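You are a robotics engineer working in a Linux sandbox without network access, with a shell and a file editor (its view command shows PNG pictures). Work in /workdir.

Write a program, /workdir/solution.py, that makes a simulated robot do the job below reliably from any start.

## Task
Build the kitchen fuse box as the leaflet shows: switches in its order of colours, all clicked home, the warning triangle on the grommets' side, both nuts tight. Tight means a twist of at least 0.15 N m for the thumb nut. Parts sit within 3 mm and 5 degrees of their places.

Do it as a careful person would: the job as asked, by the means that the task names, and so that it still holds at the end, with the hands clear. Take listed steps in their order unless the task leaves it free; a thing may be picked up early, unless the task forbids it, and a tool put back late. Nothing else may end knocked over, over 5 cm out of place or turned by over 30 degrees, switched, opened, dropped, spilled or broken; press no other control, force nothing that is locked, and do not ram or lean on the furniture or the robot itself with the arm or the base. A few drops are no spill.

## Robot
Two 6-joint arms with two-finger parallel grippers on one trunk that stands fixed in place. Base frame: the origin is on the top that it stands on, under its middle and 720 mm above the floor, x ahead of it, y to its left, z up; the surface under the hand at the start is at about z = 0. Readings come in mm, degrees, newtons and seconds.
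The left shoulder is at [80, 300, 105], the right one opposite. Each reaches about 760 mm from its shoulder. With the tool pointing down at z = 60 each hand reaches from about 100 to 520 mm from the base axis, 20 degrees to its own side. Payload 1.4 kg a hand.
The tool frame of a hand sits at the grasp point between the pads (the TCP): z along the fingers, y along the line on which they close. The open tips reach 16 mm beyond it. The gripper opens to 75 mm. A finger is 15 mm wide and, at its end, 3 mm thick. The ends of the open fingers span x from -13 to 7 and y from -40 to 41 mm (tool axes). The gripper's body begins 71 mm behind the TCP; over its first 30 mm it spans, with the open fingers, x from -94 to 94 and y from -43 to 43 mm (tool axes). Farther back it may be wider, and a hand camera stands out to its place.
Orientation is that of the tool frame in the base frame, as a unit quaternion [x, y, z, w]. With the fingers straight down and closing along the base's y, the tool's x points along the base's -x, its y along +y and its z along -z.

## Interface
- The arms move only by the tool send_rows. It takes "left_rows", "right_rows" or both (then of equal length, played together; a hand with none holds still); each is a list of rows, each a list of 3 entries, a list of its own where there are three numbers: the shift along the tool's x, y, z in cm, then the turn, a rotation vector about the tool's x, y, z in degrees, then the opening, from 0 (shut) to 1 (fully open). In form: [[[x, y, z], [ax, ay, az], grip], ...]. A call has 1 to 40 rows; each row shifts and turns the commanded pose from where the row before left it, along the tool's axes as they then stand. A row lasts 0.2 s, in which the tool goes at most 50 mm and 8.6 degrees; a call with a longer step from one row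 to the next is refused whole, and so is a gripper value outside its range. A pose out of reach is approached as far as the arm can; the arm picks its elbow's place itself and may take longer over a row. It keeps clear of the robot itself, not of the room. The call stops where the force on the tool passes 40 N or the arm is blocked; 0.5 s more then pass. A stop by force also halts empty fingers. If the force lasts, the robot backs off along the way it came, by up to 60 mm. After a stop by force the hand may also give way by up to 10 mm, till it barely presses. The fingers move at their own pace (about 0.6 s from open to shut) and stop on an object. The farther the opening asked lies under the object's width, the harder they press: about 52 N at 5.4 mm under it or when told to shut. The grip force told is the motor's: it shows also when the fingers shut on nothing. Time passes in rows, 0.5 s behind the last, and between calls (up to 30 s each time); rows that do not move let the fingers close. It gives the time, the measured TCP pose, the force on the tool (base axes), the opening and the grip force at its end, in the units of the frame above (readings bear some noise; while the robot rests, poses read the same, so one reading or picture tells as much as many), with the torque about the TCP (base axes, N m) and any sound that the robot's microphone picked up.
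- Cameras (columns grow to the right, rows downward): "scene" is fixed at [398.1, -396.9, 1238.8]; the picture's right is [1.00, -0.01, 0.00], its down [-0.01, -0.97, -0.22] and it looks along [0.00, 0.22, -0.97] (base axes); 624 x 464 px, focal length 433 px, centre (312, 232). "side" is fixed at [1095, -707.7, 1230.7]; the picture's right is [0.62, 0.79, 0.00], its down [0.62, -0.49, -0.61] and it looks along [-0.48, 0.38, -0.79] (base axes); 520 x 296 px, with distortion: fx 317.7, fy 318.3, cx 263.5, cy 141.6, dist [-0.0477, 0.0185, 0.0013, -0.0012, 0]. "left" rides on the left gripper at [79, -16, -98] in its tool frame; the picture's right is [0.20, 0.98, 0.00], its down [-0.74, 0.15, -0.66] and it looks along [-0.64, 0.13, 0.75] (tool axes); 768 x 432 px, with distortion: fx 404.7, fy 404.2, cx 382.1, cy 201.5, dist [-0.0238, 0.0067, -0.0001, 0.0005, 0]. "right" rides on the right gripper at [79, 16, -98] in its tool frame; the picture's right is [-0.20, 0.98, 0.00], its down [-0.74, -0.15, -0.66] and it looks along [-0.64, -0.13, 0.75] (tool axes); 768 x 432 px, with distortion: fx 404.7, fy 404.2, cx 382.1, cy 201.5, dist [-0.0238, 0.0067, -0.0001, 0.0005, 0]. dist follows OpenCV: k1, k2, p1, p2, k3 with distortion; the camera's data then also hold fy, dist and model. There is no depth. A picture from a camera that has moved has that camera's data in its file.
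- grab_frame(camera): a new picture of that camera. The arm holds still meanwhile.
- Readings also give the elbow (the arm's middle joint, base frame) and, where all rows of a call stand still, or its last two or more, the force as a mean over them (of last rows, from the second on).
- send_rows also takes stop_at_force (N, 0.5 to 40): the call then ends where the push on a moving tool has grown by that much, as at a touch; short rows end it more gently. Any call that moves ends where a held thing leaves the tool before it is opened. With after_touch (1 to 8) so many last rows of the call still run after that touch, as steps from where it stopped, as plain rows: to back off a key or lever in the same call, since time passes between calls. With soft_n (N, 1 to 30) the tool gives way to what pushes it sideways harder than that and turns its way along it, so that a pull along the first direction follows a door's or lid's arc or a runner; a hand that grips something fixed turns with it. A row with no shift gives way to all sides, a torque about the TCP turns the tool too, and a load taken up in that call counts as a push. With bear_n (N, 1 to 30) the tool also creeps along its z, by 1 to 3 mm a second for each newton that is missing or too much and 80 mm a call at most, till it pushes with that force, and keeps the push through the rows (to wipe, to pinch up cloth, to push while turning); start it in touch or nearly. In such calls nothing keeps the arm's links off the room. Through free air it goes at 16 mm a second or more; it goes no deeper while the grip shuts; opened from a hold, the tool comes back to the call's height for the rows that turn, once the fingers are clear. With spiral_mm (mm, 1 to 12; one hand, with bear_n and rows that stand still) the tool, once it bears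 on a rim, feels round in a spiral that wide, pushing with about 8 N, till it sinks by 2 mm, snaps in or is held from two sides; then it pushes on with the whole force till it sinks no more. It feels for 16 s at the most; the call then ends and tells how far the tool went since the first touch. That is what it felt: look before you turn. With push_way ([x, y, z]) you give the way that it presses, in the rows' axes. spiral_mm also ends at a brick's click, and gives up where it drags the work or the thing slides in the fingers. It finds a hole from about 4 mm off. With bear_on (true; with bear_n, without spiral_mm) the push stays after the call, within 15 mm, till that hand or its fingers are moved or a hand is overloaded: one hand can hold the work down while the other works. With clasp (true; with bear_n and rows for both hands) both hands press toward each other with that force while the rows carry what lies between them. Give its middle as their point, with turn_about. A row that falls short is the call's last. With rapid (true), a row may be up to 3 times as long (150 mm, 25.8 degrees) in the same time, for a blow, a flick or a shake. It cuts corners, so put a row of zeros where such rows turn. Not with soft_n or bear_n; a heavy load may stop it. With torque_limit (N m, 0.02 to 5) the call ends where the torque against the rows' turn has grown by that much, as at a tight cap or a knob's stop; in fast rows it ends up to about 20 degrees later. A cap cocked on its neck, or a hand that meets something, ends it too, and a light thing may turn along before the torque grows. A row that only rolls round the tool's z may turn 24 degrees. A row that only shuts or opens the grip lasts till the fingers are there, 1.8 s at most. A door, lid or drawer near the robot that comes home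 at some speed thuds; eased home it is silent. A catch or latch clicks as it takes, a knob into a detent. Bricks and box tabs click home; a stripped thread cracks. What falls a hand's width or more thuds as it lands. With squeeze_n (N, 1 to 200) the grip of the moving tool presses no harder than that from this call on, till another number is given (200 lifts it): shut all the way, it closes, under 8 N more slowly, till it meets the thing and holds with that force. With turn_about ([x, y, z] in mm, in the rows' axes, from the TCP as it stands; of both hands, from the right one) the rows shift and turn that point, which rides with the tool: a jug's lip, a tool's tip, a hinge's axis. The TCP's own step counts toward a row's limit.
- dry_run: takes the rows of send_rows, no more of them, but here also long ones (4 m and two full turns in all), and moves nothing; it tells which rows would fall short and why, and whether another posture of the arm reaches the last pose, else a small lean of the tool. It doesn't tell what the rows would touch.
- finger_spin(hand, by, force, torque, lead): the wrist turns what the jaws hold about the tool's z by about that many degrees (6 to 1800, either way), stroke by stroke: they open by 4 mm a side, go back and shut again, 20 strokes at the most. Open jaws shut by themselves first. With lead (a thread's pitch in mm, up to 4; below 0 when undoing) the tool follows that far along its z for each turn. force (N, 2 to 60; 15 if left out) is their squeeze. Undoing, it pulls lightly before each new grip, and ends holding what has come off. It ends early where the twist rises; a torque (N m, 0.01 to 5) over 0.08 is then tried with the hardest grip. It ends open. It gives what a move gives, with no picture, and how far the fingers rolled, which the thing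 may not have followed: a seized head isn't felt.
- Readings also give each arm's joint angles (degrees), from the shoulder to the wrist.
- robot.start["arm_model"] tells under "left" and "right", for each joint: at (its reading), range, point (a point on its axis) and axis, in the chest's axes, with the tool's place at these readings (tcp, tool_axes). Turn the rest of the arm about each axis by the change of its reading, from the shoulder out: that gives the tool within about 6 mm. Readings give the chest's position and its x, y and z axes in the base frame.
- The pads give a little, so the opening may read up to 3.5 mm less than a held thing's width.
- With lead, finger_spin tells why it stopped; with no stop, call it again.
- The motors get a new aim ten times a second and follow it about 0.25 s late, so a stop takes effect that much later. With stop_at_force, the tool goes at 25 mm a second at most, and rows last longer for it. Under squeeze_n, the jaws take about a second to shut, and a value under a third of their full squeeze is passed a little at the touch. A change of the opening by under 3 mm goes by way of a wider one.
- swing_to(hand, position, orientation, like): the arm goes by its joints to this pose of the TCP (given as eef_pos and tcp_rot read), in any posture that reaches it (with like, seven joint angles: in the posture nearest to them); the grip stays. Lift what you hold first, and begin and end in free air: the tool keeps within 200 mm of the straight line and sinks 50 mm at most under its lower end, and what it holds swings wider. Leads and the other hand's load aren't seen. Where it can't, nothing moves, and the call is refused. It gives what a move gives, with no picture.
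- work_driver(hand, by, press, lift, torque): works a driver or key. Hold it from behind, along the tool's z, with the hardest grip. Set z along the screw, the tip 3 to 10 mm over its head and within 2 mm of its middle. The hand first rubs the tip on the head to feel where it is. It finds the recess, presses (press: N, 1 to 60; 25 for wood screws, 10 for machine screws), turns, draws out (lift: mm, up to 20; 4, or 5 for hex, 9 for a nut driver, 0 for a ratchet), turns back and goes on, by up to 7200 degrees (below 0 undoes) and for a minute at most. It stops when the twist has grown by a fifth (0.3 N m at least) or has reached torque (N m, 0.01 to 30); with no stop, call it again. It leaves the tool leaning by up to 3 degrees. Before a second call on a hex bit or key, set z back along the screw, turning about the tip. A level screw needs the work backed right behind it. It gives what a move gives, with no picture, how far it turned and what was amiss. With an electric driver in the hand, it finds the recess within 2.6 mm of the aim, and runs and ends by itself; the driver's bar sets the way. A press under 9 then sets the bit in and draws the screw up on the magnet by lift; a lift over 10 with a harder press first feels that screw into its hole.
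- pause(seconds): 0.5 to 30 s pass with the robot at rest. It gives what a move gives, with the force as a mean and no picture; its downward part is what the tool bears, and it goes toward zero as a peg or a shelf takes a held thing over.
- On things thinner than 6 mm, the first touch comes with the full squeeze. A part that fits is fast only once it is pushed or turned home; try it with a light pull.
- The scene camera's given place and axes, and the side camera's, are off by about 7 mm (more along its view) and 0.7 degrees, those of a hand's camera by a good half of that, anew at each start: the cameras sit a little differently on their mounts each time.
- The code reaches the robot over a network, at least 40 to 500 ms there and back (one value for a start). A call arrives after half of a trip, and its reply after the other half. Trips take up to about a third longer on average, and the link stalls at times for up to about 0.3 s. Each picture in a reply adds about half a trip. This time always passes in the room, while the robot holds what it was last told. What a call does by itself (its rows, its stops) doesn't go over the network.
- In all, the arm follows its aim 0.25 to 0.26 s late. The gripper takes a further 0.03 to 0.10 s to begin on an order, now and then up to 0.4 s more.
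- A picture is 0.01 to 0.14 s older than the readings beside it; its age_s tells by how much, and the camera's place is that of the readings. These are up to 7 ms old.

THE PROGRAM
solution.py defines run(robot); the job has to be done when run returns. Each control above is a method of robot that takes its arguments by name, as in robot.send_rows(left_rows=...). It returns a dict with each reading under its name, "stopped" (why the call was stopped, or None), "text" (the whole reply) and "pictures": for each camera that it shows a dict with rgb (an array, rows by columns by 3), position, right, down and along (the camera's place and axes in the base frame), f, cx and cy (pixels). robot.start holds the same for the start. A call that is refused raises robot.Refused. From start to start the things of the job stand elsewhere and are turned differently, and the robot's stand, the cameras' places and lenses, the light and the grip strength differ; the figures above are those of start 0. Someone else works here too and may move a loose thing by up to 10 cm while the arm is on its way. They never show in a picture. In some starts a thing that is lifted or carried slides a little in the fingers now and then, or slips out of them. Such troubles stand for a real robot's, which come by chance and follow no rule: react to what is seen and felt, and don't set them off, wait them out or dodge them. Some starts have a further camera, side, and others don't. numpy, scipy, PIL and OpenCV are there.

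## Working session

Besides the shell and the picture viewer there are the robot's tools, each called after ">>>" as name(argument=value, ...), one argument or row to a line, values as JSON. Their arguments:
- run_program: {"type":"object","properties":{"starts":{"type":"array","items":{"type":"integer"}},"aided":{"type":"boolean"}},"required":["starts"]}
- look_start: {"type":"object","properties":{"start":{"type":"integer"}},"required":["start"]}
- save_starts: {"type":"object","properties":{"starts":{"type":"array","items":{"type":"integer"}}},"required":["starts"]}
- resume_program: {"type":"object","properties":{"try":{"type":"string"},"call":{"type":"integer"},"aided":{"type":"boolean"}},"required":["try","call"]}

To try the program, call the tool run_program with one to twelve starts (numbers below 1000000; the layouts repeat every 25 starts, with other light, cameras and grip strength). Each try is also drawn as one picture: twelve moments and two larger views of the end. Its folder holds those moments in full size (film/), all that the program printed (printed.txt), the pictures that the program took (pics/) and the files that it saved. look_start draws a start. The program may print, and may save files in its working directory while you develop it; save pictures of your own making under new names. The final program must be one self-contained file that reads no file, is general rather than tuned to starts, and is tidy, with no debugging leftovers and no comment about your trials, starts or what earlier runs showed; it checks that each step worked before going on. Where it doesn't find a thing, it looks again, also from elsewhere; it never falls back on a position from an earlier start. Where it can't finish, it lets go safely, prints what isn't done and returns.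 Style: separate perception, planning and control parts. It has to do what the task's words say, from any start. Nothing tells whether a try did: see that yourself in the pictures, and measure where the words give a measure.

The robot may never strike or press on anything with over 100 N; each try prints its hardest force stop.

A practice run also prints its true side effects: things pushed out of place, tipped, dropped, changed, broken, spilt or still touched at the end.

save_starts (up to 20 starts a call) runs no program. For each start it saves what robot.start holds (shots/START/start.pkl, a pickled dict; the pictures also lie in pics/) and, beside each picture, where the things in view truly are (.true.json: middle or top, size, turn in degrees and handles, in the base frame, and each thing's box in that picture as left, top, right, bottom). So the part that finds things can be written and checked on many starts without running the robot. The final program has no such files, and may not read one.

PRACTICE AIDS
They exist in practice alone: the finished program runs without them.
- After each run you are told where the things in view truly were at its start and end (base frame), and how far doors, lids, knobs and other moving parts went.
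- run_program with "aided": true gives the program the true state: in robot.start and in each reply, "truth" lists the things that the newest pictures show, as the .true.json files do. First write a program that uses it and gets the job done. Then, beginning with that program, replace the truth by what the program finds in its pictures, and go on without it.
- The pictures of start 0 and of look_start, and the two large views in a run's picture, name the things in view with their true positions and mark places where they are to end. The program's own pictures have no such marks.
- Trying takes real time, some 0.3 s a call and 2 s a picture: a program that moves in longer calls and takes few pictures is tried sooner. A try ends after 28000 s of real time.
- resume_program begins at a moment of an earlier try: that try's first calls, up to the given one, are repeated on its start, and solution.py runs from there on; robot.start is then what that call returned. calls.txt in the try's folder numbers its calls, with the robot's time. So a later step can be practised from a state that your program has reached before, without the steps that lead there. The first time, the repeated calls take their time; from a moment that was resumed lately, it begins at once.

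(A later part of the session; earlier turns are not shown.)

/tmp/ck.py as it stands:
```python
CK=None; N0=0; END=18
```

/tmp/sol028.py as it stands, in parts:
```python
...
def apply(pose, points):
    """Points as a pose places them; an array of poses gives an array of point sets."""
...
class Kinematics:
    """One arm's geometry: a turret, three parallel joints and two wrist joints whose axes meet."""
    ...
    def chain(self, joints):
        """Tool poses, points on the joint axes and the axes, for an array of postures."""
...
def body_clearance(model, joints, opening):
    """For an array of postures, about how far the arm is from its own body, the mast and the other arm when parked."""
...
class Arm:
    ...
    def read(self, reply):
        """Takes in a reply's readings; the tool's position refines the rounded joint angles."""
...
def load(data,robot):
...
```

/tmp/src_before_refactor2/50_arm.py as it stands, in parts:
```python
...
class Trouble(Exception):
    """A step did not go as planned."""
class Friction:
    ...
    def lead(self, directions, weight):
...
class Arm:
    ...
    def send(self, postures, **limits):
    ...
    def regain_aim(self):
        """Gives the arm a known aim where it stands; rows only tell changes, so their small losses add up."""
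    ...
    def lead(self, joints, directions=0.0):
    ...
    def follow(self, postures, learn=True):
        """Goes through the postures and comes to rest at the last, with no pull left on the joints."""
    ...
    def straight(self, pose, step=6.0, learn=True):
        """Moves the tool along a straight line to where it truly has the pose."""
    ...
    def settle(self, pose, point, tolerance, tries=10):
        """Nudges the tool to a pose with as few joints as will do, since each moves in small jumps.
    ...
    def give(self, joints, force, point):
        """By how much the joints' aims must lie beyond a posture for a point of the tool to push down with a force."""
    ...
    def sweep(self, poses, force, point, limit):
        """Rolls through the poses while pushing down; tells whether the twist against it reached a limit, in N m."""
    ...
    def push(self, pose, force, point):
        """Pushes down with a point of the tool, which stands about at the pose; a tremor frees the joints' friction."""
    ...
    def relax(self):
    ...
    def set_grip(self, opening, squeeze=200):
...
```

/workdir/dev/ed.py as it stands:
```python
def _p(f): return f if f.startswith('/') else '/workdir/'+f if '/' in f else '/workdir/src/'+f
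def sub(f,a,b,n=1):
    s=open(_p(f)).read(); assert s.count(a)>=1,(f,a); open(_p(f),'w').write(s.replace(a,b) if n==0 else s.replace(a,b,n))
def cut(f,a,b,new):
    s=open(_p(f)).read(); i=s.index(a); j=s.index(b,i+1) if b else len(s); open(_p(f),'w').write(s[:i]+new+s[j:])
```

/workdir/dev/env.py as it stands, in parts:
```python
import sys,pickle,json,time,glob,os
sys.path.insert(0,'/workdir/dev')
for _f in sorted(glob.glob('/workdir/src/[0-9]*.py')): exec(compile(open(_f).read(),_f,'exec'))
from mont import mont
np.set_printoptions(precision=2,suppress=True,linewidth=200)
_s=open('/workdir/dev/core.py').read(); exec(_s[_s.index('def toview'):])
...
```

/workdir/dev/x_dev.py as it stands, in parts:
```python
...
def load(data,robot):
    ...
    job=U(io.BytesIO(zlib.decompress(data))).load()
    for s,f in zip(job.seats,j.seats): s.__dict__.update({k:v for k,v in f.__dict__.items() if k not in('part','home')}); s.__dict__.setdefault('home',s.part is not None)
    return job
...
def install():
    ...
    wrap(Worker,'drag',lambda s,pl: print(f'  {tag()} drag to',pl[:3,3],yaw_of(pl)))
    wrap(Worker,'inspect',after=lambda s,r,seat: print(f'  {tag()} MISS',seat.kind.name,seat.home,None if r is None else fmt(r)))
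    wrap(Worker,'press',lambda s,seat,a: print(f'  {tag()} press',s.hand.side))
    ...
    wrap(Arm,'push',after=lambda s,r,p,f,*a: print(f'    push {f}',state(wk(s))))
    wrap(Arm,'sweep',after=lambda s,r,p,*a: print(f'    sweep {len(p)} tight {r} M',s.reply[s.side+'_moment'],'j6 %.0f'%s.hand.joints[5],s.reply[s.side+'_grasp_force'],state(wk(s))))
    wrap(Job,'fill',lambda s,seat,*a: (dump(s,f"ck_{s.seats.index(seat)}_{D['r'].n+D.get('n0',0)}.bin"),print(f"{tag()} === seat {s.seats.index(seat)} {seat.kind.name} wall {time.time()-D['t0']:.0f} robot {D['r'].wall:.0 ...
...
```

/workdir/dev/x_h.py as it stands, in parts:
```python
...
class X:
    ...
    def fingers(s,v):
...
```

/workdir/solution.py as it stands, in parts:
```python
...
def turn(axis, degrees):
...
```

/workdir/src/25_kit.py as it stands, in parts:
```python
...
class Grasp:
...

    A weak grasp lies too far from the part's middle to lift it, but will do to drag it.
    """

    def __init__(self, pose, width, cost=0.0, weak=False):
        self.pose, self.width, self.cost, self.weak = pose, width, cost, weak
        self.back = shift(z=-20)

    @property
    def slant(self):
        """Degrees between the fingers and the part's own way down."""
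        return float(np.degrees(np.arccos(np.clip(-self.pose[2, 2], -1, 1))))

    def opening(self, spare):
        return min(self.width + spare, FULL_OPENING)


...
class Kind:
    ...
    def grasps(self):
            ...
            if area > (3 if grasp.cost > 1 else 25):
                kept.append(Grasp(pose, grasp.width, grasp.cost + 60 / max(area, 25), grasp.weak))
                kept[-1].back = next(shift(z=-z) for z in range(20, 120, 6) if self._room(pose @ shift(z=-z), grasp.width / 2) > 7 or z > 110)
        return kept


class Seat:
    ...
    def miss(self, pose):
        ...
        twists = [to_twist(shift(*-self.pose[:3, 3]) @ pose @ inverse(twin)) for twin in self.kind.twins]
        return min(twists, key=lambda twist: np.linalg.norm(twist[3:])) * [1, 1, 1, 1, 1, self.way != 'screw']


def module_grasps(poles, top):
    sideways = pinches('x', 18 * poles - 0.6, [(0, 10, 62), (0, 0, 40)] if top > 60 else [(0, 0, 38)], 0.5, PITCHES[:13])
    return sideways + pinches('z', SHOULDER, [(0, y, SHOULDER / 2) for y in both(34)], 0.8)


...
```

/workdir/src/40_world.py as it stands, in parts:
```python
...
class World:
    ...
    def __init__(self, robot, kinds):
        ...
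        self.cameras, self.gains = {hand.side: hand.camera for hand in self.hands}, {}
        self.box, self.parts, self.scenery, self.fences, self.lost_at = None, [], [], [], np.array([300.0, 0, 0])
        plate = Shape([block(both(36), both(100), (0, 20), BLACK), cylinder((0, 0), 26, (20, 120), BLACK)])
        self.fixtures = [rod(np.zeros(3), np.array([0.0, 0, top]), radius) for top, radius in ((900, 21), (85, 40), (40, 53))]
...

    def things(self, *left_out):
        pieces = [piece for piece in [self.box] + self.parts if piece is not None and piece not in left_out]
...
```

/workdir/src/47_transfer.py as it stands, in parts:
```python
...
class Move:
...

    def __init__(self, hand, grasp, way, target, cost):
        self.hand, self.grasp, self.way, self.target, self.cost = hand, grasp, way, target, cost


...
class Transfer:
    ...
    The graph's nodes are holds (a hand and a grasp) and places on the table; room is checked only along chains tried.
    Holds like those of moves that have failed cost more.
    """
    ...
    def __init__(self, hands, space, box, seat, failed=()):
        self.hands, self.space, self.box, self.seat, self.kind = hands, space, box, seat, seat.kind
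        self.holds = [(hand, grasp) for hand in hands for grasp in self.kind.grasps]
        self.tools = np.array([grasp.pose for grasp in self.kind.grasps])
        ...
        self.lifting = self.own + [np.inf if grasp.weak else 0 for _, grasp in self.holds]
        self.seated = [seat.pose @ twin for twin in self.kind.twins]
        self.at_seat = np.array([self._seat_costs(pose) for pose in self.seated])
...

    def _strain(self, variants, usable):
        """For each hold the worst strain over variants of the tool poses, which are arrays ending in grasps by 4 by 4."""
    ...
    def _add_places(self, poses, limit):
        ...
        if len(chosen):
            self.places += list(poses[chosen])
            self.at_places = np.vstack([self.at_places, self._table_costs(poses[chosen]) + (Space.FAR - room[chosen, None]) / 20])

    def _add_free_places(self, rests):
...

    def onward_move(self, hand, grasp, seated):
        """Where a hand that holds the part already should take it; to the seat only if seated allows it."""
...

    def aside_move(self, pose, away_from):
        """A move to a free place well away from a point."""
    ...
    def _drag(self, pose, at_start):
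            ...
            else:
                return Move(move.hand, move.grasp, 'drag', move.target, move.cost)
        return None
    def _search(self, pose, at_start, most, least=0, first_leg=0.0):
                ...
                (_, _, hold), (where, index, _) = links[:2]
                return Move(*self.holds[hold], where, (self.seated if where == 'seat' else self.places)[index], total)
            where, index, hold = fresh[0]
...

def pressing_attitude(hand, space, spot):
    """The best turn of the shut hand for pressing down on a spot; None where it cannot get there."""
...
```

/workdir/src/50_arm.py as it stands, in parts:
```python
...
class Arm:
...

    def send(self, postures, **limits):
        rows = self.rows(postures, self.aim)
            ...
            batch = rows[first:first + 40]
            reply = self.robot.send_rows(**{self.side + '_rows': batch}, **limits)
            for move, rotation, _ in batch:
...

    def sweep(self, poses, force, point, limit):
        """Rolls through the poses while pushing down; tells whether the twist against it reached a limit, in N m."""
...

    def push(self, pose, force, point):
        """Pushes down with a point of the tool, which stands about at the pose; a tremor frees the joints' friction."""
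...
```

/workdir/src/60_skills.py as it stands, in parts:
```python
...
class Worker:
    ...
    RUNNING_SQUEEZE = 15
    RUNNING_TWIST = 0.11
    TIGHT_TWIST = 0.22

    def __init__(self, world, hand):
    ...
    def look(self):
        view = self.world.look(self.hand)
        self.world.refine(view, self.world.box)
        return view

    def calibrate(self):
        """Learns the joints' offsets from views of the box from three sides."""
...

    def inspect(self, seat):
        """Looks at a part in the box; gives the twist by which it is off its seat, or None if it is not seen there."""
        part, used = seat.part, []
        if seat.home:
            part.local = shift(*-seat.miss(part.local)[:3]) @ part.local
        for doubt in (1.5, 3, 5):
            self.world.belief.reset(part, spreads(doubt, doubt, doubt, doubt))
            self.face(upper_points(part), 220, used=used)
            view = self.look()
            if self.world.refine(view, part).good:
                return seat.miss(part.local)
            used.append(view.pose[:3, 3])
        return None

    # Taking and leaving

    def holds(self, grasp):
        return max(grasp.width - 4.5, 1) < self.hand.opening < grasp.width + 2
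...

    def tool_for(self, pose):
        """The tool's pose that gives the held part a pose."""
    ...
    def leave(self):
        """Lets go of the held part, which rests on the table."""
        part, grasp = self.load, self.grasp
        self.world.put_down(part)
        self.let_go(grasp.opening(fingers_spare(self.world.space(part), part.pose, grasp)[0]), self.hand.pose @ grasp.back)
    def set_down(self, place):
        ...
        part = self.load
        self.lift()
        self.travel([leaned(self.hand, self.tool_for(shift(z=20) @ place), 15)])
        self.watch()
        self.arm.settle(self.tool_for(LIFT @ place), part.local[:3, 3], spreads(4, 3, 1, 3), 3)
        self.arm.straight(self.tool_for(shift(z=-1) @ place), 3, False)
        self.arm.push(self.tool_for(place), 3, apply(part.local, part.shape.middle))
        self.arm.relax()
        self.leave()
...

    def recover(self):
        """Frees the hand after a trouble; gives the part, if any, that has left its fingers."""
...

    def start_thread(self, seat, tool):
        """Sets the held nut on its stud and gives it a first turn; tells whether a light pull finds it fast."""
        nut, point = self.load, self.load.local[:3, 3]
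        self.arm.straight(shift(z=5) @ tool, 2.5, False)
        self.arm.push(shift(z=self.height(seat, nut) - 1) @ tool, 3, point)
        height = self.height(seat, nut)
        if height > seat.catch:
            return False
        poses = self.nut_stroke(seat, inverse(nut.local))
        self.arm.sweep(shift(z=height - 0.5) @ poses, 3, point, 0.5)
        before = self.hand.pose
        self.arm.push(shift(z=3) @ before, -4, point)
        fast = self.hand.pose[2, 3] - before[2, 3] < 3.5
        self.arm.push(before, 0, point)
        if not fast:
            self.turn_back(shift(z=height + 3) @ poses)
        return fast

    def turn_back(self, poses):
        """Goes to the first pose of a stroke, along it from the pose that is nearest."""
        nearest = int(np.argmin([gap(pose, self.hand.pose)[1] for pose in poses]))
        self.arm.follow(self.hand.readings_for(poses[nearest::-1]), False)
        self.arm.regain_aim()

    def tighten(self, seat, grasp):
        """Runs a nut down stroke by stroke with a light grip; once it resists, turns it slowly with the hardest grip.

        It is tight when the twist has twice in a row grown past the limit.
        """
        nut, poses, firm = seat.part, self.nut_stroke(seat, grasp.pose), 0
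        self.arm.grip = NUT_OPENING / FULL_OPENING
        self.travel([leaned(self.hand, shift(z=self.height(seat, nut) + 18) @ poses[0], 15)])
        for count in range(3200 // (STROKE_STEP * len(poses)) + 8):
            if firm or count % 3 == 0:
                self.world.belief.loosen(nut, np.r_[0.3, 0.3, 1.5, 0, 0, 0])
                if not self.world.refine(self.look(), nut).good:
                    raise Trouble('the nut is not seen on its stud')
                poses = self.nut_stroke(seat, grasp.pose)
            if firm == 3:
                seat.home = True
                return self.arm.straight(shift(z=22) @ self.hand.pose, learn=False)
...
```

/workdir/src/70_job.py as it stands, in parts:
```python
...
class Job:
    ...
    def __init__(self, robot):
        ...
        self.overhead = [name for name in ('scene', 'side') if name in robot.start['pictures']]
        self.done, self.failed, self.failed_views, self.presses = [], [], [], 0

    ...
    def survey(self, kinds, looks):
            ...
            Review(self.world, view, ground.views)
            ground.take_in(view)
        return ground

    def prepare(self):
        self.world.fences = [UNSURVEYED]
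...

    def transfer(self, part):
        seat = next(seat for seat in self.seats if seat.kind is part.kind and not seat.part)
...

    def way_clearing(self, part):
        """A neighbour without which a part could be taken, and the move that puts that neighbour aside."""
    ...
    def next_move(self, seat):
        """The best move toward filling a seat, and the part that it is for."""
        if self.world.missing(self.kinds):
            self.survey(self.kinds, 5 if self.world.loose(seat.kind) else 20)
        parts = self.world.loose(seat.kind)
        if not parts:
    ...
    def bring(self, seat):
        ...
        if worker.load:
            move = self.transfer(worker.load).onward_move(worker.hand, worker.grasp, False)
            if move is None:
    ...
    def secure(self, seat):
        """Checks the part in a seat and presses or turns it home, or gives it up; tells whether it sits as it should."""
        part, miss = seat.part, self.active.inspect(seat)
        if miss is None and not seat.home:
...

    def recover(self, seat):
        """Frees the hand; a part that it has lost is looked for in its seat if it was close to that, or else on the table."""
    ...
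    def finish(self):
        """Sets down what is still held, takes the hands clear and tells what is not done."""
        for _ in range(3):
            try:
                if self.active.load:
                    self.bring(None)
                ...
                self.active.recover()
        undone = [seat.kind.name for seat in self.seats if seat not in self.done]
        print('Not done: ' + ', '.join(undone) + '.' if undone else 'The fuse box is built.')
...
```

```bash
cd /workdir; grep -n "fell short" -B6 runs/028_start0/trace.txt | head -40 | cut -c1-330; cat dev/ck.py | head -40
```

```text
269-    [450 t=1222] fit green earth bar edges 0.19 of 234, colours 0.62 [-0.44  1.7  -0.51  4.88 -0.04  0.16] BAD est-true [ 2.3 -2.9 -0.5] yaw -0.2 tilt 1
270-    [450 t=1222] fit green earth bar edges 0.21 of 234, colours 0.64 [-0.47  3.22 -0.52 10.09 -0.2   0.28] BAD est-true [ 2.3 -2.9 -0.5] yaw -0.2 tilt 1
271-Trying again, as the green earth bar is not seen in the fingers.
272-  [451 t=1224] set down at [ 140. -120.    0.] [0. 0. 1.]
273-    [455 t=1238] fit green earth bar edges 0.51 of 225, colours 0.74 [-0.25  2.39  1.17 21.71 -0.12  0.93]  est-true [ 1.9 -2.5 -0. ] yaw 0.5 tilt 1
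274-    [457] send_rows {} None None ["right hand out of reach, approached as far as the arm can: row 1 (row 1: the arm would meet the robot's body; short by 6.0 mm and 2.0 degrees)", "right joints allow a turn about the tool's z of: [130.0, 0.0]"]
275:Trying again, as the arm fell short.
276-  [459 t=1243] set down at [ 140. -120.    0.] [0. 0. 1.]
277-    [461] send_rows {} None None ["right hand out of reach, approached as far as the arm can: row 12 (row 12: the arm would meet the robot's body; short by 4.0 mm and 0.0 degrees)", "right joints allow a turn about the tool's z of: [130.0, 0.0]"]
278:Trying again, as the arm fell short.
279-  [463 t=1256] set down at [ 140. -120.    0.] [0. 0. 1.]
280-    [465] send_rows {} None None ["right hand out of reach, approached as far as the arm can: row 11 (row 11: the arm would meet the robot's body; short by 4.0 mm and 0.0 degrees)", "right joints allow a turn about the tool's z of: [130.0, 0.0]"]
281:Trying again, as the arm fell short.
282-  [467 t=1269] set down at [ 140. -120.    0.] [0. 0. 1.]
283-    [469] send_rows {} None None ["right hand out of reach, approached as far as the arm can: row 11 (row 11: the arm would meet the robot's body; short by 4.0 mm and 0.0 degrees)", "right joints allow a turn about the tool's z of: [130.0, 0.0]"]
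284:Trying again, as the arm fell short.
285-  [471 t=1282] set down at [ 140. -120.    0.] [0. 0. 1.]
286-    [473] send_rows {} None None ["right hand out of reach, approached as far as the arm can: row 11 (row 11: the arm would meet the robot's body; short by 4.0 mm and 0.0 degrees)", "right joints allow a turn about the tool's z of: [130.0, 0.0]"]
287:Trying again, as the arm fell short.
288-  [475 t=1294] set down at [ 140. -120.    0.] [0. 0. 1.]
289-    [477] send_rows {} None None ["right hand out of reach, approached as far as the arm can: row 11 (row 11: the arm would meet the robot's body; short by 4.0 mm and 0.0 degrees)", "right joints allow a turn about the tool's z of: [130.0, 0.0]"]
290:Trying again, as the arm fell short.
291-  [479 t=1307] set down at [ 140. -120.    0.] [0. 0. 1.]
292-    [481] send_rows {} None None ["right hand out of reach, approached as far as the arm can: row 11 (row 11: the arm would meet the robot's body; short by 4.0 mm and 0.0 degrees)", "right joints allow a turn about the tool's z of: [130.0, 0.0]"]
293:Trying again, as the arm fell short.
294-  [483 t=1320] set down at [ 140. -120.    0.] [0. 0. 1.]
295-    [485] send_rows {} None None ["right hand out of reach, approached as far as the arm can: row 11 (row 11: the arm would meet the robot's body; short by 4.0 mm and 0.0 degrees)", "right joints allow a turn about the tool's z of: [130.0, 0.0]"]
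296:Trying again, as the arm fell short.
exec(open('/workdir/dev/env.py').read())
exec(open('/workdir/dev/x_dev.py').read())
import types
def loadck(f):
    class U(pickle.Unpickler): pass
    return load(open(f,'rb').read(),None)
```

```bash
cd /workdir; grep -h "would meet\|out of reach" runs/*/trace.txt runs/*/printed.txt 2>/dev/null | cut -c1-260 | sort | uniq -c | sort -rn | head -20; sed -n '1,75p' runs/028_start0/trace.txt | cut -c1-150
```

```text
      1 {'stopped': None, 'text': "right hand would fall short: row 4, 5, 6, 7, 8, 9, 10, 11, 12, 13, 14, 15, 16, 17, 18, 19, 20, 21, 22, 23, 24, 25, 26, 27, 28, 29, 30, 31, 32, 33, 34 (row 4: the arm would meet the robot's body; short by 92.0 mm and 14.0 degrees; no 
      1 {'stopped': None, 'text': "right hand would fall short: row 24, 25, 26, 27, 28, 29, 30, 31, 32, 33, 34 (row 24: the arm would meet the robot's body; short by 9.0 mm and 0.0 degrees; no clear posture reaches the last pose from here)", 'right hand would fall sho
      1 {'stopped': None, 'text': "right hand would fall short: row 20, 21, 22, 23, 24, 25, 26, 27, 28, 29, 30, 31, 32, 33, 34 (row 20: the arm would meet the robot's body; short by 4.0 mm and 0.0 degrees; no clear posture reaches the last pose from here)", 'right han
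      1 {'stopped': None, 'text': "left hand would fall short: row 33, 34 (row 33: the arm would meet the robot's body; short by 5.0 mm and 0.0 degrees; no clear posture reaches the last pose from here; it does with the tool turned by [-12.0, -3.0, 9.0] degrees about 
      1 {'stopped': None, 'text': "left hand would fall short: row 27 (row 27: the arm would meet the robot's body; short by 3.0 mm and 0.0 degrees; no clear posture reaches the last pose from here; it does with the tool turned by [14.0, 5.0, -2.0] degrees about the b
      1 {'stopped': None, 'text': "left hand would fall short: row 26, 27, 28, 29, 30, 31, 32, 33, 34 (row 26: the arm would meet the robot's body; short by 4.0 mm and 0.0 degrees; no clear posture reaches the last pose from here)", 'left hand would fall short': "row 
      1 right hand out of reach, approached as far as the arm can: row 5 (row 5: the arm would meet the robot's body; short by 8.0 mm and 2.0 degrees)
      1 right hand out of reach, approached as far as the arm can: row 3 (row 3: joint 4 at its end (1 is at the shoulder); short by 5.0 mm and 0.0 degrees)
      1 right hand out of reach, approached as far as the arm can: row 1 (row 1: the arm would meet the robot's body; short by 2.0 mm and 7.0 degrees)
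      1 right hand out of reach, approached as far as the arm can: row 1 (row 1: the arm would meet the robot's body; short by 1.0 mm and 6.0 degrees)
      1 right hand out of reach, approached as far as the arm can: row 1 (row 1: joint 4 at its end (1 is at the shoulder); short by 5.0 mm and 0.0 degrees)
      1 dict_keys(['stopped', 'text', 't', 'left_eef_pos', 'left_tcp_rot', 'left_contact_force', 'left_moment', 'left_grip_width', 'left_grasp_force', 'left_joint angles', 'left_elbow', 'right_eef_pos', 'right_tcp_rot', 'right_contact_force', 'right_moment', 'right_gr
      1 60 60 90 right hand would fall short: row 17, 18, 19, 20, 21, 22, 23, 24, 25, 26, 27, 28, 29, 30, 31 (row 17: the arm would meet the robot's body; short by 8.0 mm and 0.0 degrees; no clear posture reaches the last pose from here)
      1 60 60 45 right hand would fall short: row 23, 24, 25, 26, 27, 28, 29, 30, 31 (row 23: the arm would meet the robot's body; short by 6.0 mm and 0.0 degrees; no clear posture reaches the last pose from here)
      1 60 60 0 right hand would fall short: row 15, 16, 17, 18, 19, 20, 21, 22, 23, 24, 25, 26, 27, 28, 29, 30, 31 (row 15: the arm would meet the robot's body; short by 4.0 mm and 0.0 degrees; no clear posture reaches the last pose from here)
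      1 60 130 90 right hand would fall short: row 22, 23, 24, 25, 26, 27, 28, 29, 30, 31 (row 22: the arm would meet the robot's body; short by 7.0 mm and 0.0 degrees; no clear posture reaches the last pose from here)
      1 60 130 45 right hand would fall short: row 24, 25, 26, 27, 28, 29, 30, 31 (row 24: the arm would meet the robot's body; short by 6.0 mm and 0.0 degrees; no clear posture reaches the last pose from here)
      1 60 10 90 right hand would fall short: row 14, 15, 16, 17, 18, 19, 20, 21, 22, 23, 24, 25, 26, 27, 28, 29, 30, 31 (row 14: the arm would meet the robot's body; short by 6.0 mm and 0.0 degrees; no clear posture reaches the last pose from here)
      1 60 10 45 right hand would fall short: row 24, 25, 26, 27, 28, 29, 30, 31 (row 24: the arm would meet the robot's body; short by 5.0 mm and 0.0 degrees; no clear posture reaches the last pose from here)
      1 60 10 0 right hand would fall short: row 12, 13, 14, 15, 16, 17, 18, 19, 20, 21, 22, 23, 24, 25, 26, 27, 28, 29, 30, 31 (row 12: the arm would meet the robot's body; short by 5.0 mm and 0.0 degrees; no clear posture reaches the last pose from here)
  [17 t=37] calibrated [-0.56 -0.05 -2.12  0.74 -1.17 -3.72] [ 327.64 -185.17    2.84] -89.6
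  [30 t=72] calibrated [-0.07  1.08 -3.18 -0.88 -0.44  2.27] [ 327.26 -183.02    2.83] -89.6
  [33 t=79] survey 36 ['blue neutral bar', 'green earth bar', 'cable grommet', 'red main switch', 'surge protector base']
    [34 t=79] target [319.  71.  15.]
    [38 t=90] ADD purple breaker [351.  97.  40.] [0. 0. 1.] 1.21 est-true [-4.4 -2.3 -1.2] yaw 0.3 tilt 0
    [38 t=90] ADD orange breaker [345.  46.  40.] [0. 0. 1.] 1.19 est-true [-3.7 -2.3 -1.2] yaw 0.0 tilt 0
    [38 t=90] ADD blue breaker [295. -14.  40.] [0. 0. 1.] 1.16 est-true [-3.4 -1.9 -1.2] yaw 0.3 tilt 0
    [38 t=90] ADD green breaker [392. 145.  40.] [0. 0. 1.] 1.13 est-true [-5.4 -3.7 -1.2] yaw 1.2 tilt 0
    [38 t=90] ADD yellow breaker [356. 207.  40.] [0. 0. 1.] 1.01 est-true [-5.3 -6.5 -1.2] yaw -1.4 tilt 0
    [38 t=90] ADD green earth bar [519. 283.  11.] [0. 0. 1.] 1.29 est-true [-7.  -4.1 -0.9] yaw -0.0 tilt 0
    [38 t=90] ADD surge protector base [443. 227.  28.] [0. 0. 1.] 1.12 est-true [-6.2 -4.8 -0.5] yaw -0.0 tilt 0
    [38 t=90] target [353. 122.  15.]
    [43 t=128] ADD surge cartridge [233. 177.  12.] [0. 0. 1.] 1.19 est-true [-4.  -1.9  0. ] yaw -0.1 tilt 0
    [43 t=128] ADD red main switch [588. 158.  40.] [0. 0. 1.] 1.14 est-true [-1.5 -1.4 -1.2] yaw 0.4 tilt 0
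    [43 t=128] ADD black leakage switch [169. 312.  40.] [0. 0. 1.] 1.33 est-true [-3.9 -1.9 -1.2] yaw -0.2 tilt 0
    [43 t=128] FORGET green earth bar [522. 286.  11.] 1.29
    [43 t=128] ADD green earth bar [523. 286.  11.] [0. 0. 1.] 1.05 est-true [-3.  -0.6 -0.9] yaw -0.6 tilt 0
    [43 t=128] target [ 581. -438.   15.]
    [48 t=156] target [ 557. -486.   15.]
    [51 t=166] ADD fuse box cover [ 626. -468.   34.] [0. 0. 1.] 1.10 est-true [ 3.   1.5 -0.3] yaw 0.6 tilt 0
    [51 t=166] ADD clear window [ 390. -569.    6.] [0. 0. 1.] 1.32 est-true [ 2.  -1.2 -2.5] yaw 0.2 tilt 0
    [51 t=166] target [ 347. -550.   15.]
    [54 t=177] ADD blue neutral bar [ 304. -386.   11.] [0. 0. 1.] 1.44 est-true [-0.6  0.5 -0.9] yaw -0.4 tilt 0
    [54 t=177] ADD thumb nut [ 177. -444.    9.] [0. 0. 1.] 1.27 
    [54 t=177] ADD cable grommet [ 186. -359.   10.] [0. 0. 1.] 1.15 est-true [-1.5 -1.1  0.2] yaw 0.2 tilt 0
    [54 t=177] target [ 122. -532.   15.]
    [57 t=190] target [  18. -474.   15.]
    [60 t=199] target [583. 173.  15.]
    [65 t=216] fit green earth bar edges 0.25 of 260, colours 0.72 [ 0.21 -0.08 -0.04  0.05 -0.01  0.28] BAD est-true [-2.2  1.2 -0.9] yaw -0.3 tilt 0
    [65 t=216] FORGET green earth bar [524. 289.  11.] 1.05
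    [65 t=216] ADD green earth bar [524. 289.  11.] [0. 0. 1.] 1.13 est-true [-2.   1.8 -0.9] yaw 0.2 tilt 0
    [65 t=216] target [312.  11.  15.]
    [68 t=231] ADD comb holder [276.  59.   6.] [0. 0. 1.] 0.96 
    [68 t=231] target [266.  57.  15.]
    [71 t=243] ADD cable grommet [ 179. -251.   10.] [0. 0. 1.] 1.14 est-true [ 1.1 -2.7  0.2] yaw -3.7 tilt 0
    [71 t=243] target [ 167. -248.   15.]
    [76 t=258] target [ -22. -272.   15.]
    [79 t=266] fit cable grommet edges 0.01 of 111, colours 0.99 [ 0.02  0.52  0.02  0.06 -0.01 -0.03] BAD est-true [ 2.4 -0.6  0.5] yaw 0.5 tilt 0
    [79 t=266] fit cable grommet edges 0.01 of 111, colours 0.99 [ 0.56 -2.84 -0.09 -0.04 -0.01 -0.52] BAD est-true [ 2.4 -0.6  0.5] yaw 0.5 tilt 0
    [79 t=266] target [ 193. -367.   15.]
    [82 t=273] fit blue neutral bar edges 0.26 of 295, colours 0.70 [-0.36  0.38  0.35 -0.03 -0.04  0.  ] BAD est-true [ 2.6  0.1 -0.5] yaw 0.4 tilt 0
    [82 t=273] target [524. 336.  15.]
    [87 t=289] target [441. 433.  15.]
    [90 t=297] target [184. 441.  15.]
    [93 t=305] FORGET surge protector base [448. 231.  28.] 1.34
    [93 t=305] target [ 82. 449.  15.]
    [96 t=315] target [-32. 386.  15.]
    [99 t=324] target [  84. -140.   15.]
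    [104 t=342] target [ 309. -753.   15.]
    [108 t=356] target [ 256. -749.   15.]
    [111 t=362] ADD thumb nut [ 186. -526.    9.] [0. 0. 1.] 1.26 
    [111 t=362] target [ 171. -553.   15.]
    [114 t=368] target [ 646. -767.   15.]
    [117 t=376] target [ 637. -762.   15.]
    [120 t=382] target [ 626. -362.   15.]
    [123 t=387] target [ 620. -364.   15.]
    [126 t=393] target [558. 445.  15.]
    [131 t=408] fit green earth bar edges 0.21 of 265, colours 0.35 [-0.25 -0.18  0.27 -0.04  0.01 -0.02] BAD est-true [-3.  -0.3 -1. ] yaw 0.6 tilt 0
    [131 t=408] fit green earth bar edges 0.21 of 265, colours 0.35 [-0.6  -0.31  0.03 -0.02 -0.01  0.47] BAD est-true [-3.  -0.3 -1. ] yaw 0.6 tilt 0
    [131 t=408] ADD surge protector base [447. 227.  28.] [0. 0. 1.] 1.06 est-true [-1.8 -5.3 -0.5] yaw -0.5 tilt 0
    [131 t=408] target [445. 236.  15.]
    [134 t=416] FORGET surge protector base [447. 229.  28.] 1.06
    [134 t=416] ADD surge protector base [446. 230.  28.] [0. 0. 1.] 1.14 est-true [-2.5 -2.1 -0.5] yaw -0.0 tilt 0
    [134 t=416] target [452. 241.  15.]
    [137 t=423] target [270. 430.  15.]
    [140 t=431] target [ 51. 144.  15.]
    [144 t=450] target [  90. -146.   15.]
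    [150 t=482] target [  47. -637.   15.]
    [153 t=491] target [ 206. -748.   15.]
    [156 t=501] target [ 394. -754.   15.]
    [159 t=508] target [ 254. -666.   15.]
  [162 t=518] surveyed, missing ['busbar comb'] wall 539 robot 340
  PART purple breaker [353.  95.  40.] 1.21 True est-true [-2.4 -3.6 -1. ] yaw 0.3 tilt 0
  PART orange breaker [347.  44.  40.] 1.20 True est-true [-1.7 -3.9 -1. ] yaw 0.0 tilt 0
  PART blue breaker [296. -16.  40.] 1.16 True est-true [-1.5 -3.8 -0.9] yaw 0.2 tilt 0
```

```bash
cd /workdir; export OMP_NUM_THREADS=1 OPENBLAS_NUM_THREADS=1; cat > /tmp/b.py <<'E'
import sys; sys.argv=sys.argv[:1]
exec(open('/workdir/dev/ck.py').read())
L=pickle.load(open('runs/028_start0/log.pkl','rb'))
st=L[0][2]; m=Kinematics(st,'right')
for n,k,o,i in L:
    if i in (455,456,457,458,461,462,465,466) and isinstance(o,dict) and 'right_joint angles' in o:
        j=np.array(o['right_joint angles'])[m.USED]; T,P,_=m.chain(j)
        print(i,n,j,T[:3,3],'z',T[:3,2],'x',T[:3,0],'clear',body_clearance(m,j[None],14),o['right_grip_width'])
print(P)
for p in ([-94,0,-85],[-37,0,-123],[81,17,-110],[-66,40,-64],[-66,-40,-64],[-8,43,-55],[-8,-43,-55]): print(p,apply(T,p))
E
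python /tmp/b.py
```

```text
456 send_rows [ 63.  -20.2 141.7  42.2  90.2   1.4] [ 147.84 -126.77   32.86] z [ 0.13  0.25 -0.96] x [-0.46 -0.84 -0.28] clear [2.88] 58.7
457 send_rows [ 63.2 -20.3 141.7  42.2  90.2   1.4] [ 147.29 -126.36   33.16] z [ 0.13  0.25 -0.96] x [-0.45 -0.84 -0.28] clear [2.88] 58.7
458 swing_to [ 63.  -20.3 141.7  42.2  90.2   1.4] [ 147.9  -126.66   33.16] z [ 0.13  0.25 -0.96] x [-0.46 -0.84 -0.28] clear [2.88] 58.7
461 send_rows [ 63.9 -22.7 141.3  42.8  91.6   2.1] [ 149.42 -124.63   42.13] z [ 0.17  0.27 -0.95] x [-0.45 -0.83 -0.32] clear [3.51] 58.7
462 swing_to [ 63.7 -22.7 141.3  42.9  91.5   2.1] [ 149.59 -125.19   42.07] z [ 0.16  0.27 -0.95] x [-0.45 -0.83 -0.32] clear [3.3] 58.7
465 send_rows [ 64.  -23.  141.7  42.6  91.7   2.1] [ 148.95 -125.47   41.24] z [ 0.17  0.27 -0.95] x [-0.45 -0.83 -0.32] clear [2.22] 58.7
466 swing_to [ 63.8 -23.  141.7  42.6  91.7   2.1] [ 149.56 -125.78   41.24] z [ 0.17  0.27 -0.95] x [-0.45 -0.83 -0.32] clear [2.22] 58.7
[[  60.1  -300.1    64.1 ]
 [  68.95 -282.16  105.  ]
 [  23.35 -374.72  348.01]
 [ 130.96 -156.04  282.93]
 [ 157.97 -101.25  225.53]
 [ 147.37 -125.08  179.41]]
[-94, 0, -85] [177.64 -70.81 151.91]
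[-37, 0, -123] [ 145.56 -128.7   169.58]
[81, 17, -110] [  79.66 -215.24  119.09]
[-66, 40, -64] [133.48 -69.14 122.38]
[-66, -40, -64] [ 203.62 -107.6   123.69]
[-8, 43, -55] [ 106.22 -113.53   95.18]
[-8, -43, -55] [ 181.62 -154.88   96.59]
```

View /workdir/start0/pics/000_side.png

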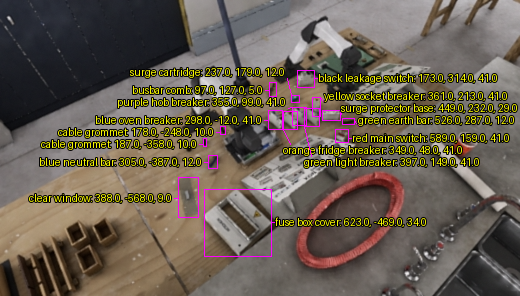

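```bash
cd /workdir; cat > /tmp/e.py <<'E'
exec(open('/workdir/dev/ed.py').read())
# --- arm
cut('50_arm.py','    def sweep(self','    def push(self','''    def sweep(self, poses, force, point):
        """Rolls through the poses while pushing down; gives the twist against the wrist at the end, in N m."""
        path = np.vstack([self.hand.joints, self.hand.readings_for(poses)])
        directions = np.clip(np.diff(path, axis=0) / 0.1, -1, 1)
        aims = [joints + self.lead(joints, way) + self.give(joints, force, point) for joints, way in zip(path[1:], directions)]
        self.send(aims + [aims[-1]] * 2)
        return float(np.radians(path[-1] - self.hand.joints)[5] * self.STIFFNESS[5])

''')
sub('50_arm.py','def send(self, postures, **limits):','def send(self, postures):')
sub('50_arm.py',"batch}, **limits)","batch})")
# --- worker
sub('60_skills.py','''    RUNNING_TWIST = 0.11
    TIGHT_TWIST = 0.22
''','''    SLACK_TWIST = 0.14
    TIGHT_TWIST = 0.32
''')
sub('60_skills.py','''        view = self.world.look(self.hand)
        self.world.refine(view, self.world.box)
        return view
''','''        view = self.world.look(self.hand)
        for landmark in self.world.landmarks:
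            self.world.refine(view, landmark)
        return view
''')
cut('60_skills.py','    def inspect(self','    # Taking and leaving','''    def inspect(self, seat):
        """Looks at a part in the box, and from a second side if it seems off its seat; tells whether it is seen there."""
        part, used, seen = seat.part, [], 0
        if seat.home:
            part.local = shift(*-seat.miss(part.local)[:3]) @ part.local
        for doubt in (1.5, 3, 5):
            if not seen:
                self.world.belief.reset(part, spreads(doubt, doubt, doubt, doubt))
            self.face(upper_points(part), 220, used=used)
            view = self.look()
            used.append(view.pose[:3, 3])
            seen += self.world.refine(view, part).good
            if seen == 2 or seen and (seat.home or seat.takes(part.local, 2, 2, 4)):
                break
        return seen > 0

''')
sub('60_skills.py','''    def tool_for(self, pose):''','''    @property
    def hold(self):
        """The grasp as it has come to be."""
        return Grasp(inverse(self.load.local), self.grasp.width, back=self.grasp.back)

    def tool_for(self, pose):''')
sub('60_skills.py','''        part, grasp = self.load, self.grasp
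        self.world.put_down(part)''','''        part, grasp = self.load, self.hold
        self.world.put_down(part)''')
sub('60_skills.py','''        self.lift()
        self.travel([leaned(self.hand, self.tool_for(shift(z=20) @ place), 15)])
        self.watch()
''','''        self.watch()
        self.lift()
        self.travel([leaned(self.hand, self.tool_for(shift(z=20) @ place), 15)])
        self.watch()
''' if False else '''        self.lift()
        self.travel([leaned(self.hand, self.tool_for(shift(z=20) @ place), 15)])
        self.watch()
''')
sub('60_skills.py','''    def recover(self):''','''    def abandon(self):
        """Lowers the held part onto whatever lies under it, and lets go."""
        falls = np.array([shift(z=-z) for z in range(0, 200, 2)])
        room = Space(self.world.things(self.load)).clearance(falls @ self.load.pose, skin_balls(self.load.shape))
        with contextlib.suppress(Trouble):
            self.arm.straight(falls[np.argmax(room < 1)] @ self.hand.pose, 4, False)
        self.world.forget(self.load)
        self.let_go(self.grasp.opening(LOOSE), shift(z=25) @ self.hand.pose)

    def recover(self):''')
cut('60_skills.py','    def start_thread(self',None,'''    def start_thread(self, seat, tool):
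        """Sets the held nut on its stud and gives it a first turn; tells whether it has found the stud."""
        nut, point = self.load, self.load.local[:3, 3]
        self.arm.straight(shift(z=5) @ tool, 2.5, False)
        self.arm.push(shift(z=self.height(seat, nut) - 1) @ tool, 3, point)
        height = self.height(seat, nut)
        if height > seat.catch:
            return False
        self.arm.set_grip(0, self.RUNNING_SQUEEZE)
        self.arm.sweep(shift(z=height - 0.5) @ self.nut_stroke(seat, inverse(nut.local)), 3, point)
        self.arm.relax()
        return True

    def resists(self):
        """Turns the gripped nut on in small steps; tells whether the twist against it stays high."""
        twists = []
        for _ in range(7):
            twists.append(self.arm.sweep([about(apply(self.hand.pose, PAD), turn('z', -3.2)) @ self.hand.pose], 1, PAD))
            if len(twists) > 1 and max(twists[-2:]) < self.SLACK_TWIST:
                break
            if len(twists) > 2 and min(twists[-3:]) > self.TIGHT_TWIST:
                return True
        return False

    def measure(self, seat):
        """Looks how high a nut stands on its stud."""
        self.world.belief.loosen(seat.part, np.r_[0.3, 0.3, 1.5, 0, 0, 0])
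        if not self.world.refine(self.look(), seat.part).good:
            raise Trouble('the nut is not seen on its stud')

    def tighten(self, seat, grasp):
        """Runs a nut down stroke by stroke with a light grip, and tries its twist with the hardest grip after each."""
        nut, poses = seat.part, self.nut_stroke(seat, grasp.pose)
        nut.local = shift(z=self.height(seat, nut)) @ seat.pose
        self.world.belief.reset(nut, spreads(0.6, 1.5, 0.5, 1))
        self.arm.grip = NUT_OPENING / FULL_OPENING
        self.travel([leaned(self.hand, shift(z=self.height(seat, nut) + 18) @ poses[0], 15)])
        for count in range(3600 // (STROKE_STEP * (len(poses) - 3)) + 4):
            if count % 3 == 0:
                self.measure(seat)
                poses = self.nut_stroke(seat, grasp.pose)
            level = shift(z=max(self.height(seat, nut), 0)) @ poses
            self.arm.straight(level[0], 4, False)
            self.arm.settle(level[0], PAD, spreads(1.8, 2, 3, 6), 2)
            self.arm.set_grip(0, self.RUNNING_SQUEEZE)
            self.arm.sweep(level[:-3], 2, PAD)
            self.arm.relax()
            self.arm.set_grip(0)
            tight = self.holds(grasp) and self.resists()
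            self.arm.relax()
            self.arm.set_grip(NUT_OPENING)
            if tight:
                self.arm.straight(shift(z=20) @ self.hand.pose, learn=False)
                self.measure(seat)
                seat.home = self.height(seat, nut) < 5
                return
            self.arm.follow(self.hand.readings_for(shift(z=2) @ level[-4::-1]), False)
            self.arm.regain_aim()
        raise Trouble('the nut does not get tight')
''')
# --- kit
sub('25_kit.py','''    def __init__(self, pose, width, cost=0.0, weak=False):
        self.pose, self.width, self.cost, self.weak = pose, width, cost, weak
        self.back = shift(z=-20)
''','''    def __init__(self, pose, width, cost=0.0, weak=False, back=shift(z=-20)):
        self.pose, self.width, self.cost, self.weak, self.back = pose, width, cost, weak, back
''')
sub('25_kit.py','''    A weak grasp lies too far from the part's middle to lift it, but will do to drag it.
''','''    A weak grasp lies too far from the part's middle to lift it, but will do to drag it. The way back frees the fingers.
''')
sub('25_kit.py','''                kept.append(Grasp(pose, grasp.width, grasp.cost + 60 / max(area, 25), grasp.weak))
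                kept[-1].back = next(shift(z=-z) for z in range(20, 120, 6) if self._room(pose @ shift(z=-z), grasp.width / 2) > 7 or z > 110)
''','''                back = next(shift(z=-z) for z in range(20, 120, 6) if self._room(pose @ shift(z=-z), grasp.width / 2) > 7 or z > 110)
                kept.append(Grasp(pose, grasp.width, grasp.cost + 60 / max(area, 25), grasp.weak, back))
''')
sub('25_kit.py','''* [1, 1, 1, 1, 1, self.way != 'screw']
''','''* [1, 1, 1, 1, 1, self.way != 'screw']

    def takes(self, pose, across, up, angle):
        """Whether a part at a pose in the box is off this seat by less than these bounds."""
        miss = self.miss(pose)
        return np.linalg.norm(miss[:2]) < across and miss[2] < up and np.degrees(np.linalg.norm(miss[3:])) < angle
''')
# --- world
sub('40_world.py','''        self.box, self.parts, self.scenery, self.fences, self.lost_at = None, [], [], [], np.array([300.0, 0, 0])
''','''        self.box, self.parts, self.scenery, self.fences, self.lost_at = None, [], [], [], np.array([300.0, 0, 0])
''')
sub('40_world.py','''    def things(self, *left_out):''','''    @property
    def landmarks(self):
        """The box, and what sits in it and is nearly as large."""
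        return [self.box] + [part for part in self.parts if part.parent is self.box and part.shape.radius > 0.8 * self.box.shape.radius]

    def things(self, *left_out):''')
# --- transfer
sub('47_transfer.py','''    def __init__(self, hand, grasp, way, target, cost):
        self.hand, self.grasp, self.way, self.target, self.cost = hand, grasp, way, target, cost
''','''    def __init__(self, kind, hand, grasp, way, target, cost):
        self.kind, self.hand, self.grasp, self.way, self.target, self.cost = kind, hand, grasp, way, target, cost
''')
cut('47_transfer.py','    Holds like those of','        self.seated = [','''    Holds and places like those of moves that have failed cost more. The held grasp is one that a hand has already.
    """

    RELAY = 7.0

    def __init__(self, hands, space, box, seat, failed=(), held=None):
        self.hands, self.space, self.box, self.seat, self.kind = hands, space, box, seat, seat.kind
        self.failed, self.held = [move for move in failed if move.kind is self.kind], held
        self.grasps = self.kind.grasps + ([held] if held else [])
        self.holds = [(hand, grasp) for hand in hands for grasp in self.grasps]
        self.tools = np.array([grasp.pose for grasp in self.grasps])
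        self.backs = np.array([grasp.back for grasp in self.grasps])
        self.own = np.array([grasp.cost + sum(2 + (move.grasp is grasp) for move in self.failed
                                              if move.hand is hand and gap(move.grasp.pose, grasp.pose)[1] < 25) for hand, grasp in self.holds])
        self.lifting = self.own + [np.inf if grasp.weak or grasp is held else 0 for _, grasp in self.holds]
''')
s=open('/workdir/src/47_transfer.py').read()
i=s.index('    def _strain(self'); j=s.index('def pressing_attitude')
open('/workdir/src/47_transfer.py','w').write(s[:i]+s[i:j].replace('self.kind.grasps','self.grasps')+s[j:])
sub('47_transfer.py','''            self.places += list(poses[chosen])
            self.at_places = np.vstack([self.at_places, self._table_costs(poses[chosen]) + (Space.FAR - room[chosen, None]) / 20])
''','''            extra = (Space.FAR - room[chosen]) / 20 + sum(4 * (np.linalg.norm((poses[chosen] - move.target)[:, :2, 3], axis=1) < 45)
                                                          for move in self.failed if move.way != 'seat')
            self.places += list(poses[chosen])
            self.at_places = np.vstack([self.at_places, self._table_costs(poses[chosen]) + extra[:, None]])
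''')
cut('47_transfer.py','    def onward_move','    def aside_move','''    def onward_move(self, hand):
        """Where the hand that has the held grasp should set the part down."""
        self._add_free_places(self.kind.steady)
        return self._search(None, np.array([0 if hold == (hand, self.held) else np.inf for hold in self.holds]), 3, 1)

''')
sub('47_transfer.py',"Move(move.hand, move.grasp, 'drag'","Move(self.kind, move.hand, move.grasp, 'drag'")
sub('47_transfer.py',"Move(*self.holds[hold]","Move(self.kind, *self.holds[hold]")
# --- job
cut('70_job.py','    def transfer(self','    def way_clearing','''    def transfer(self, part, held=None):
        seat = next(seat for seat in self.seats if seat.kind is part.kind and not seat.part)
        return Transfer(self.world.hands, self.world.space(part), self.world.box.pose, seat, self.failed, held)

''')
sub('70_job.py','self.transfer(worker.load).onward_move(worker.hand, worker.grasp, False)','self.transfer(worker.load, worker.hold).onward_move(worker.hand)')
sub('70_job.py','''        if self.world.missing(self.kinds):
            self.survey(self.kinds, 5 if self.world.loose(seat.kind) else 20)
''','''        if not self.world.loose(seat.kind):
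            self.survey([seat.kind], 20)
        elif set(self.world.missing(self.kinds)) - set(self.not_found):
            self.survey(self.kinds, 5)
''')
sub('70_job.py','''            ground.take_in(view)
        return ground
''','''            ground.take_in(view)
        self.not_found = self.world.missing(self.kinds)
        return ground
''')
sub('70_job.py','self.done, self.failed, self.failed_views, self.presses = [], [], [], 0','self.done, self.not_found, self.failed, self.failed_views, self.presses = [], [], [], [], 0')
cut('70_job.py','        part, miss = seat.part, self.active.inspect(seat)','    def recover(self, seat)','''        part, seen = seat.part, self.active.inspect(seat)
        if seat.home:
            return True
        if not seen:
            seat.part = None
            self.world.forget(part)
            raise Trouble(f'the {seat.kind.name} is not seen in its seat')
        if seat.way == 'screw' and seat.takes(part.local, 6, 17, 12):
            hand, grasp = turning_hold(self.world.hands, self.world.space(part), seat.kind, self.world.box.pose @ seat.pose)
            self.worker(hand).tighten(seat, grasp)
            return seat.home
        if not seat.takes(part.local, 3, seat.catch + 1.5, 8) or self.presses > 2:
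            seat.part, self.presses = None, 0
            self.world.take_out(part)
            raise Trouble(f'the {seat.kind.name} sits badly')
        if seat.takes(part.local, 3, 2, 8) and (seat.way == 'slide' or self.presses > 1):
            return True
        self.press(seat)
        return False

''')
cut('70_job.py','        for _ in range(3):\n            try:\n                if self.active.load','        undone =','''        for attempt in range(5):
            try:
                if self.active.load and attempt < 3:
                    self.bring(None)
                elif self.active.load:
                    self.active.abandon()
                self.active.park()
                break
            except Trouble:
                self.active.recover()
''')
sub('dev/x_dev.py',"seat.home,None if r is None else fmt(r)))","seat.home,r,fmt(seat.miss(seat.part.local))))")
sub('dev/x_dev.py',"sweep {len(p)} tight {r} M","sweep {len(p)} twist {r:.2f} M")
sub('dev/x_dev.py',"    for s,f in zip(job.seats,j.seats)","    job.__dict__.setdefault('not_found',[]); job.failed=[]\n    for s,f in zip(job.seats,j.seats)")
E
python /tmp/e.py && dev/mk.sh 17 runs/028_start1/ck_15_869.bin && python -c "
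import ast;ast.parse(open('/workdir/solution.py').read())
exec(open('/workdir/solution.py').read()); print(base_shape().radius, cover_shape().radius, window_shape().radius)"
```

```text
resume at call 869
3010 solution.py
155.4010939472435 139.09386219384376 98.61957209398142
```

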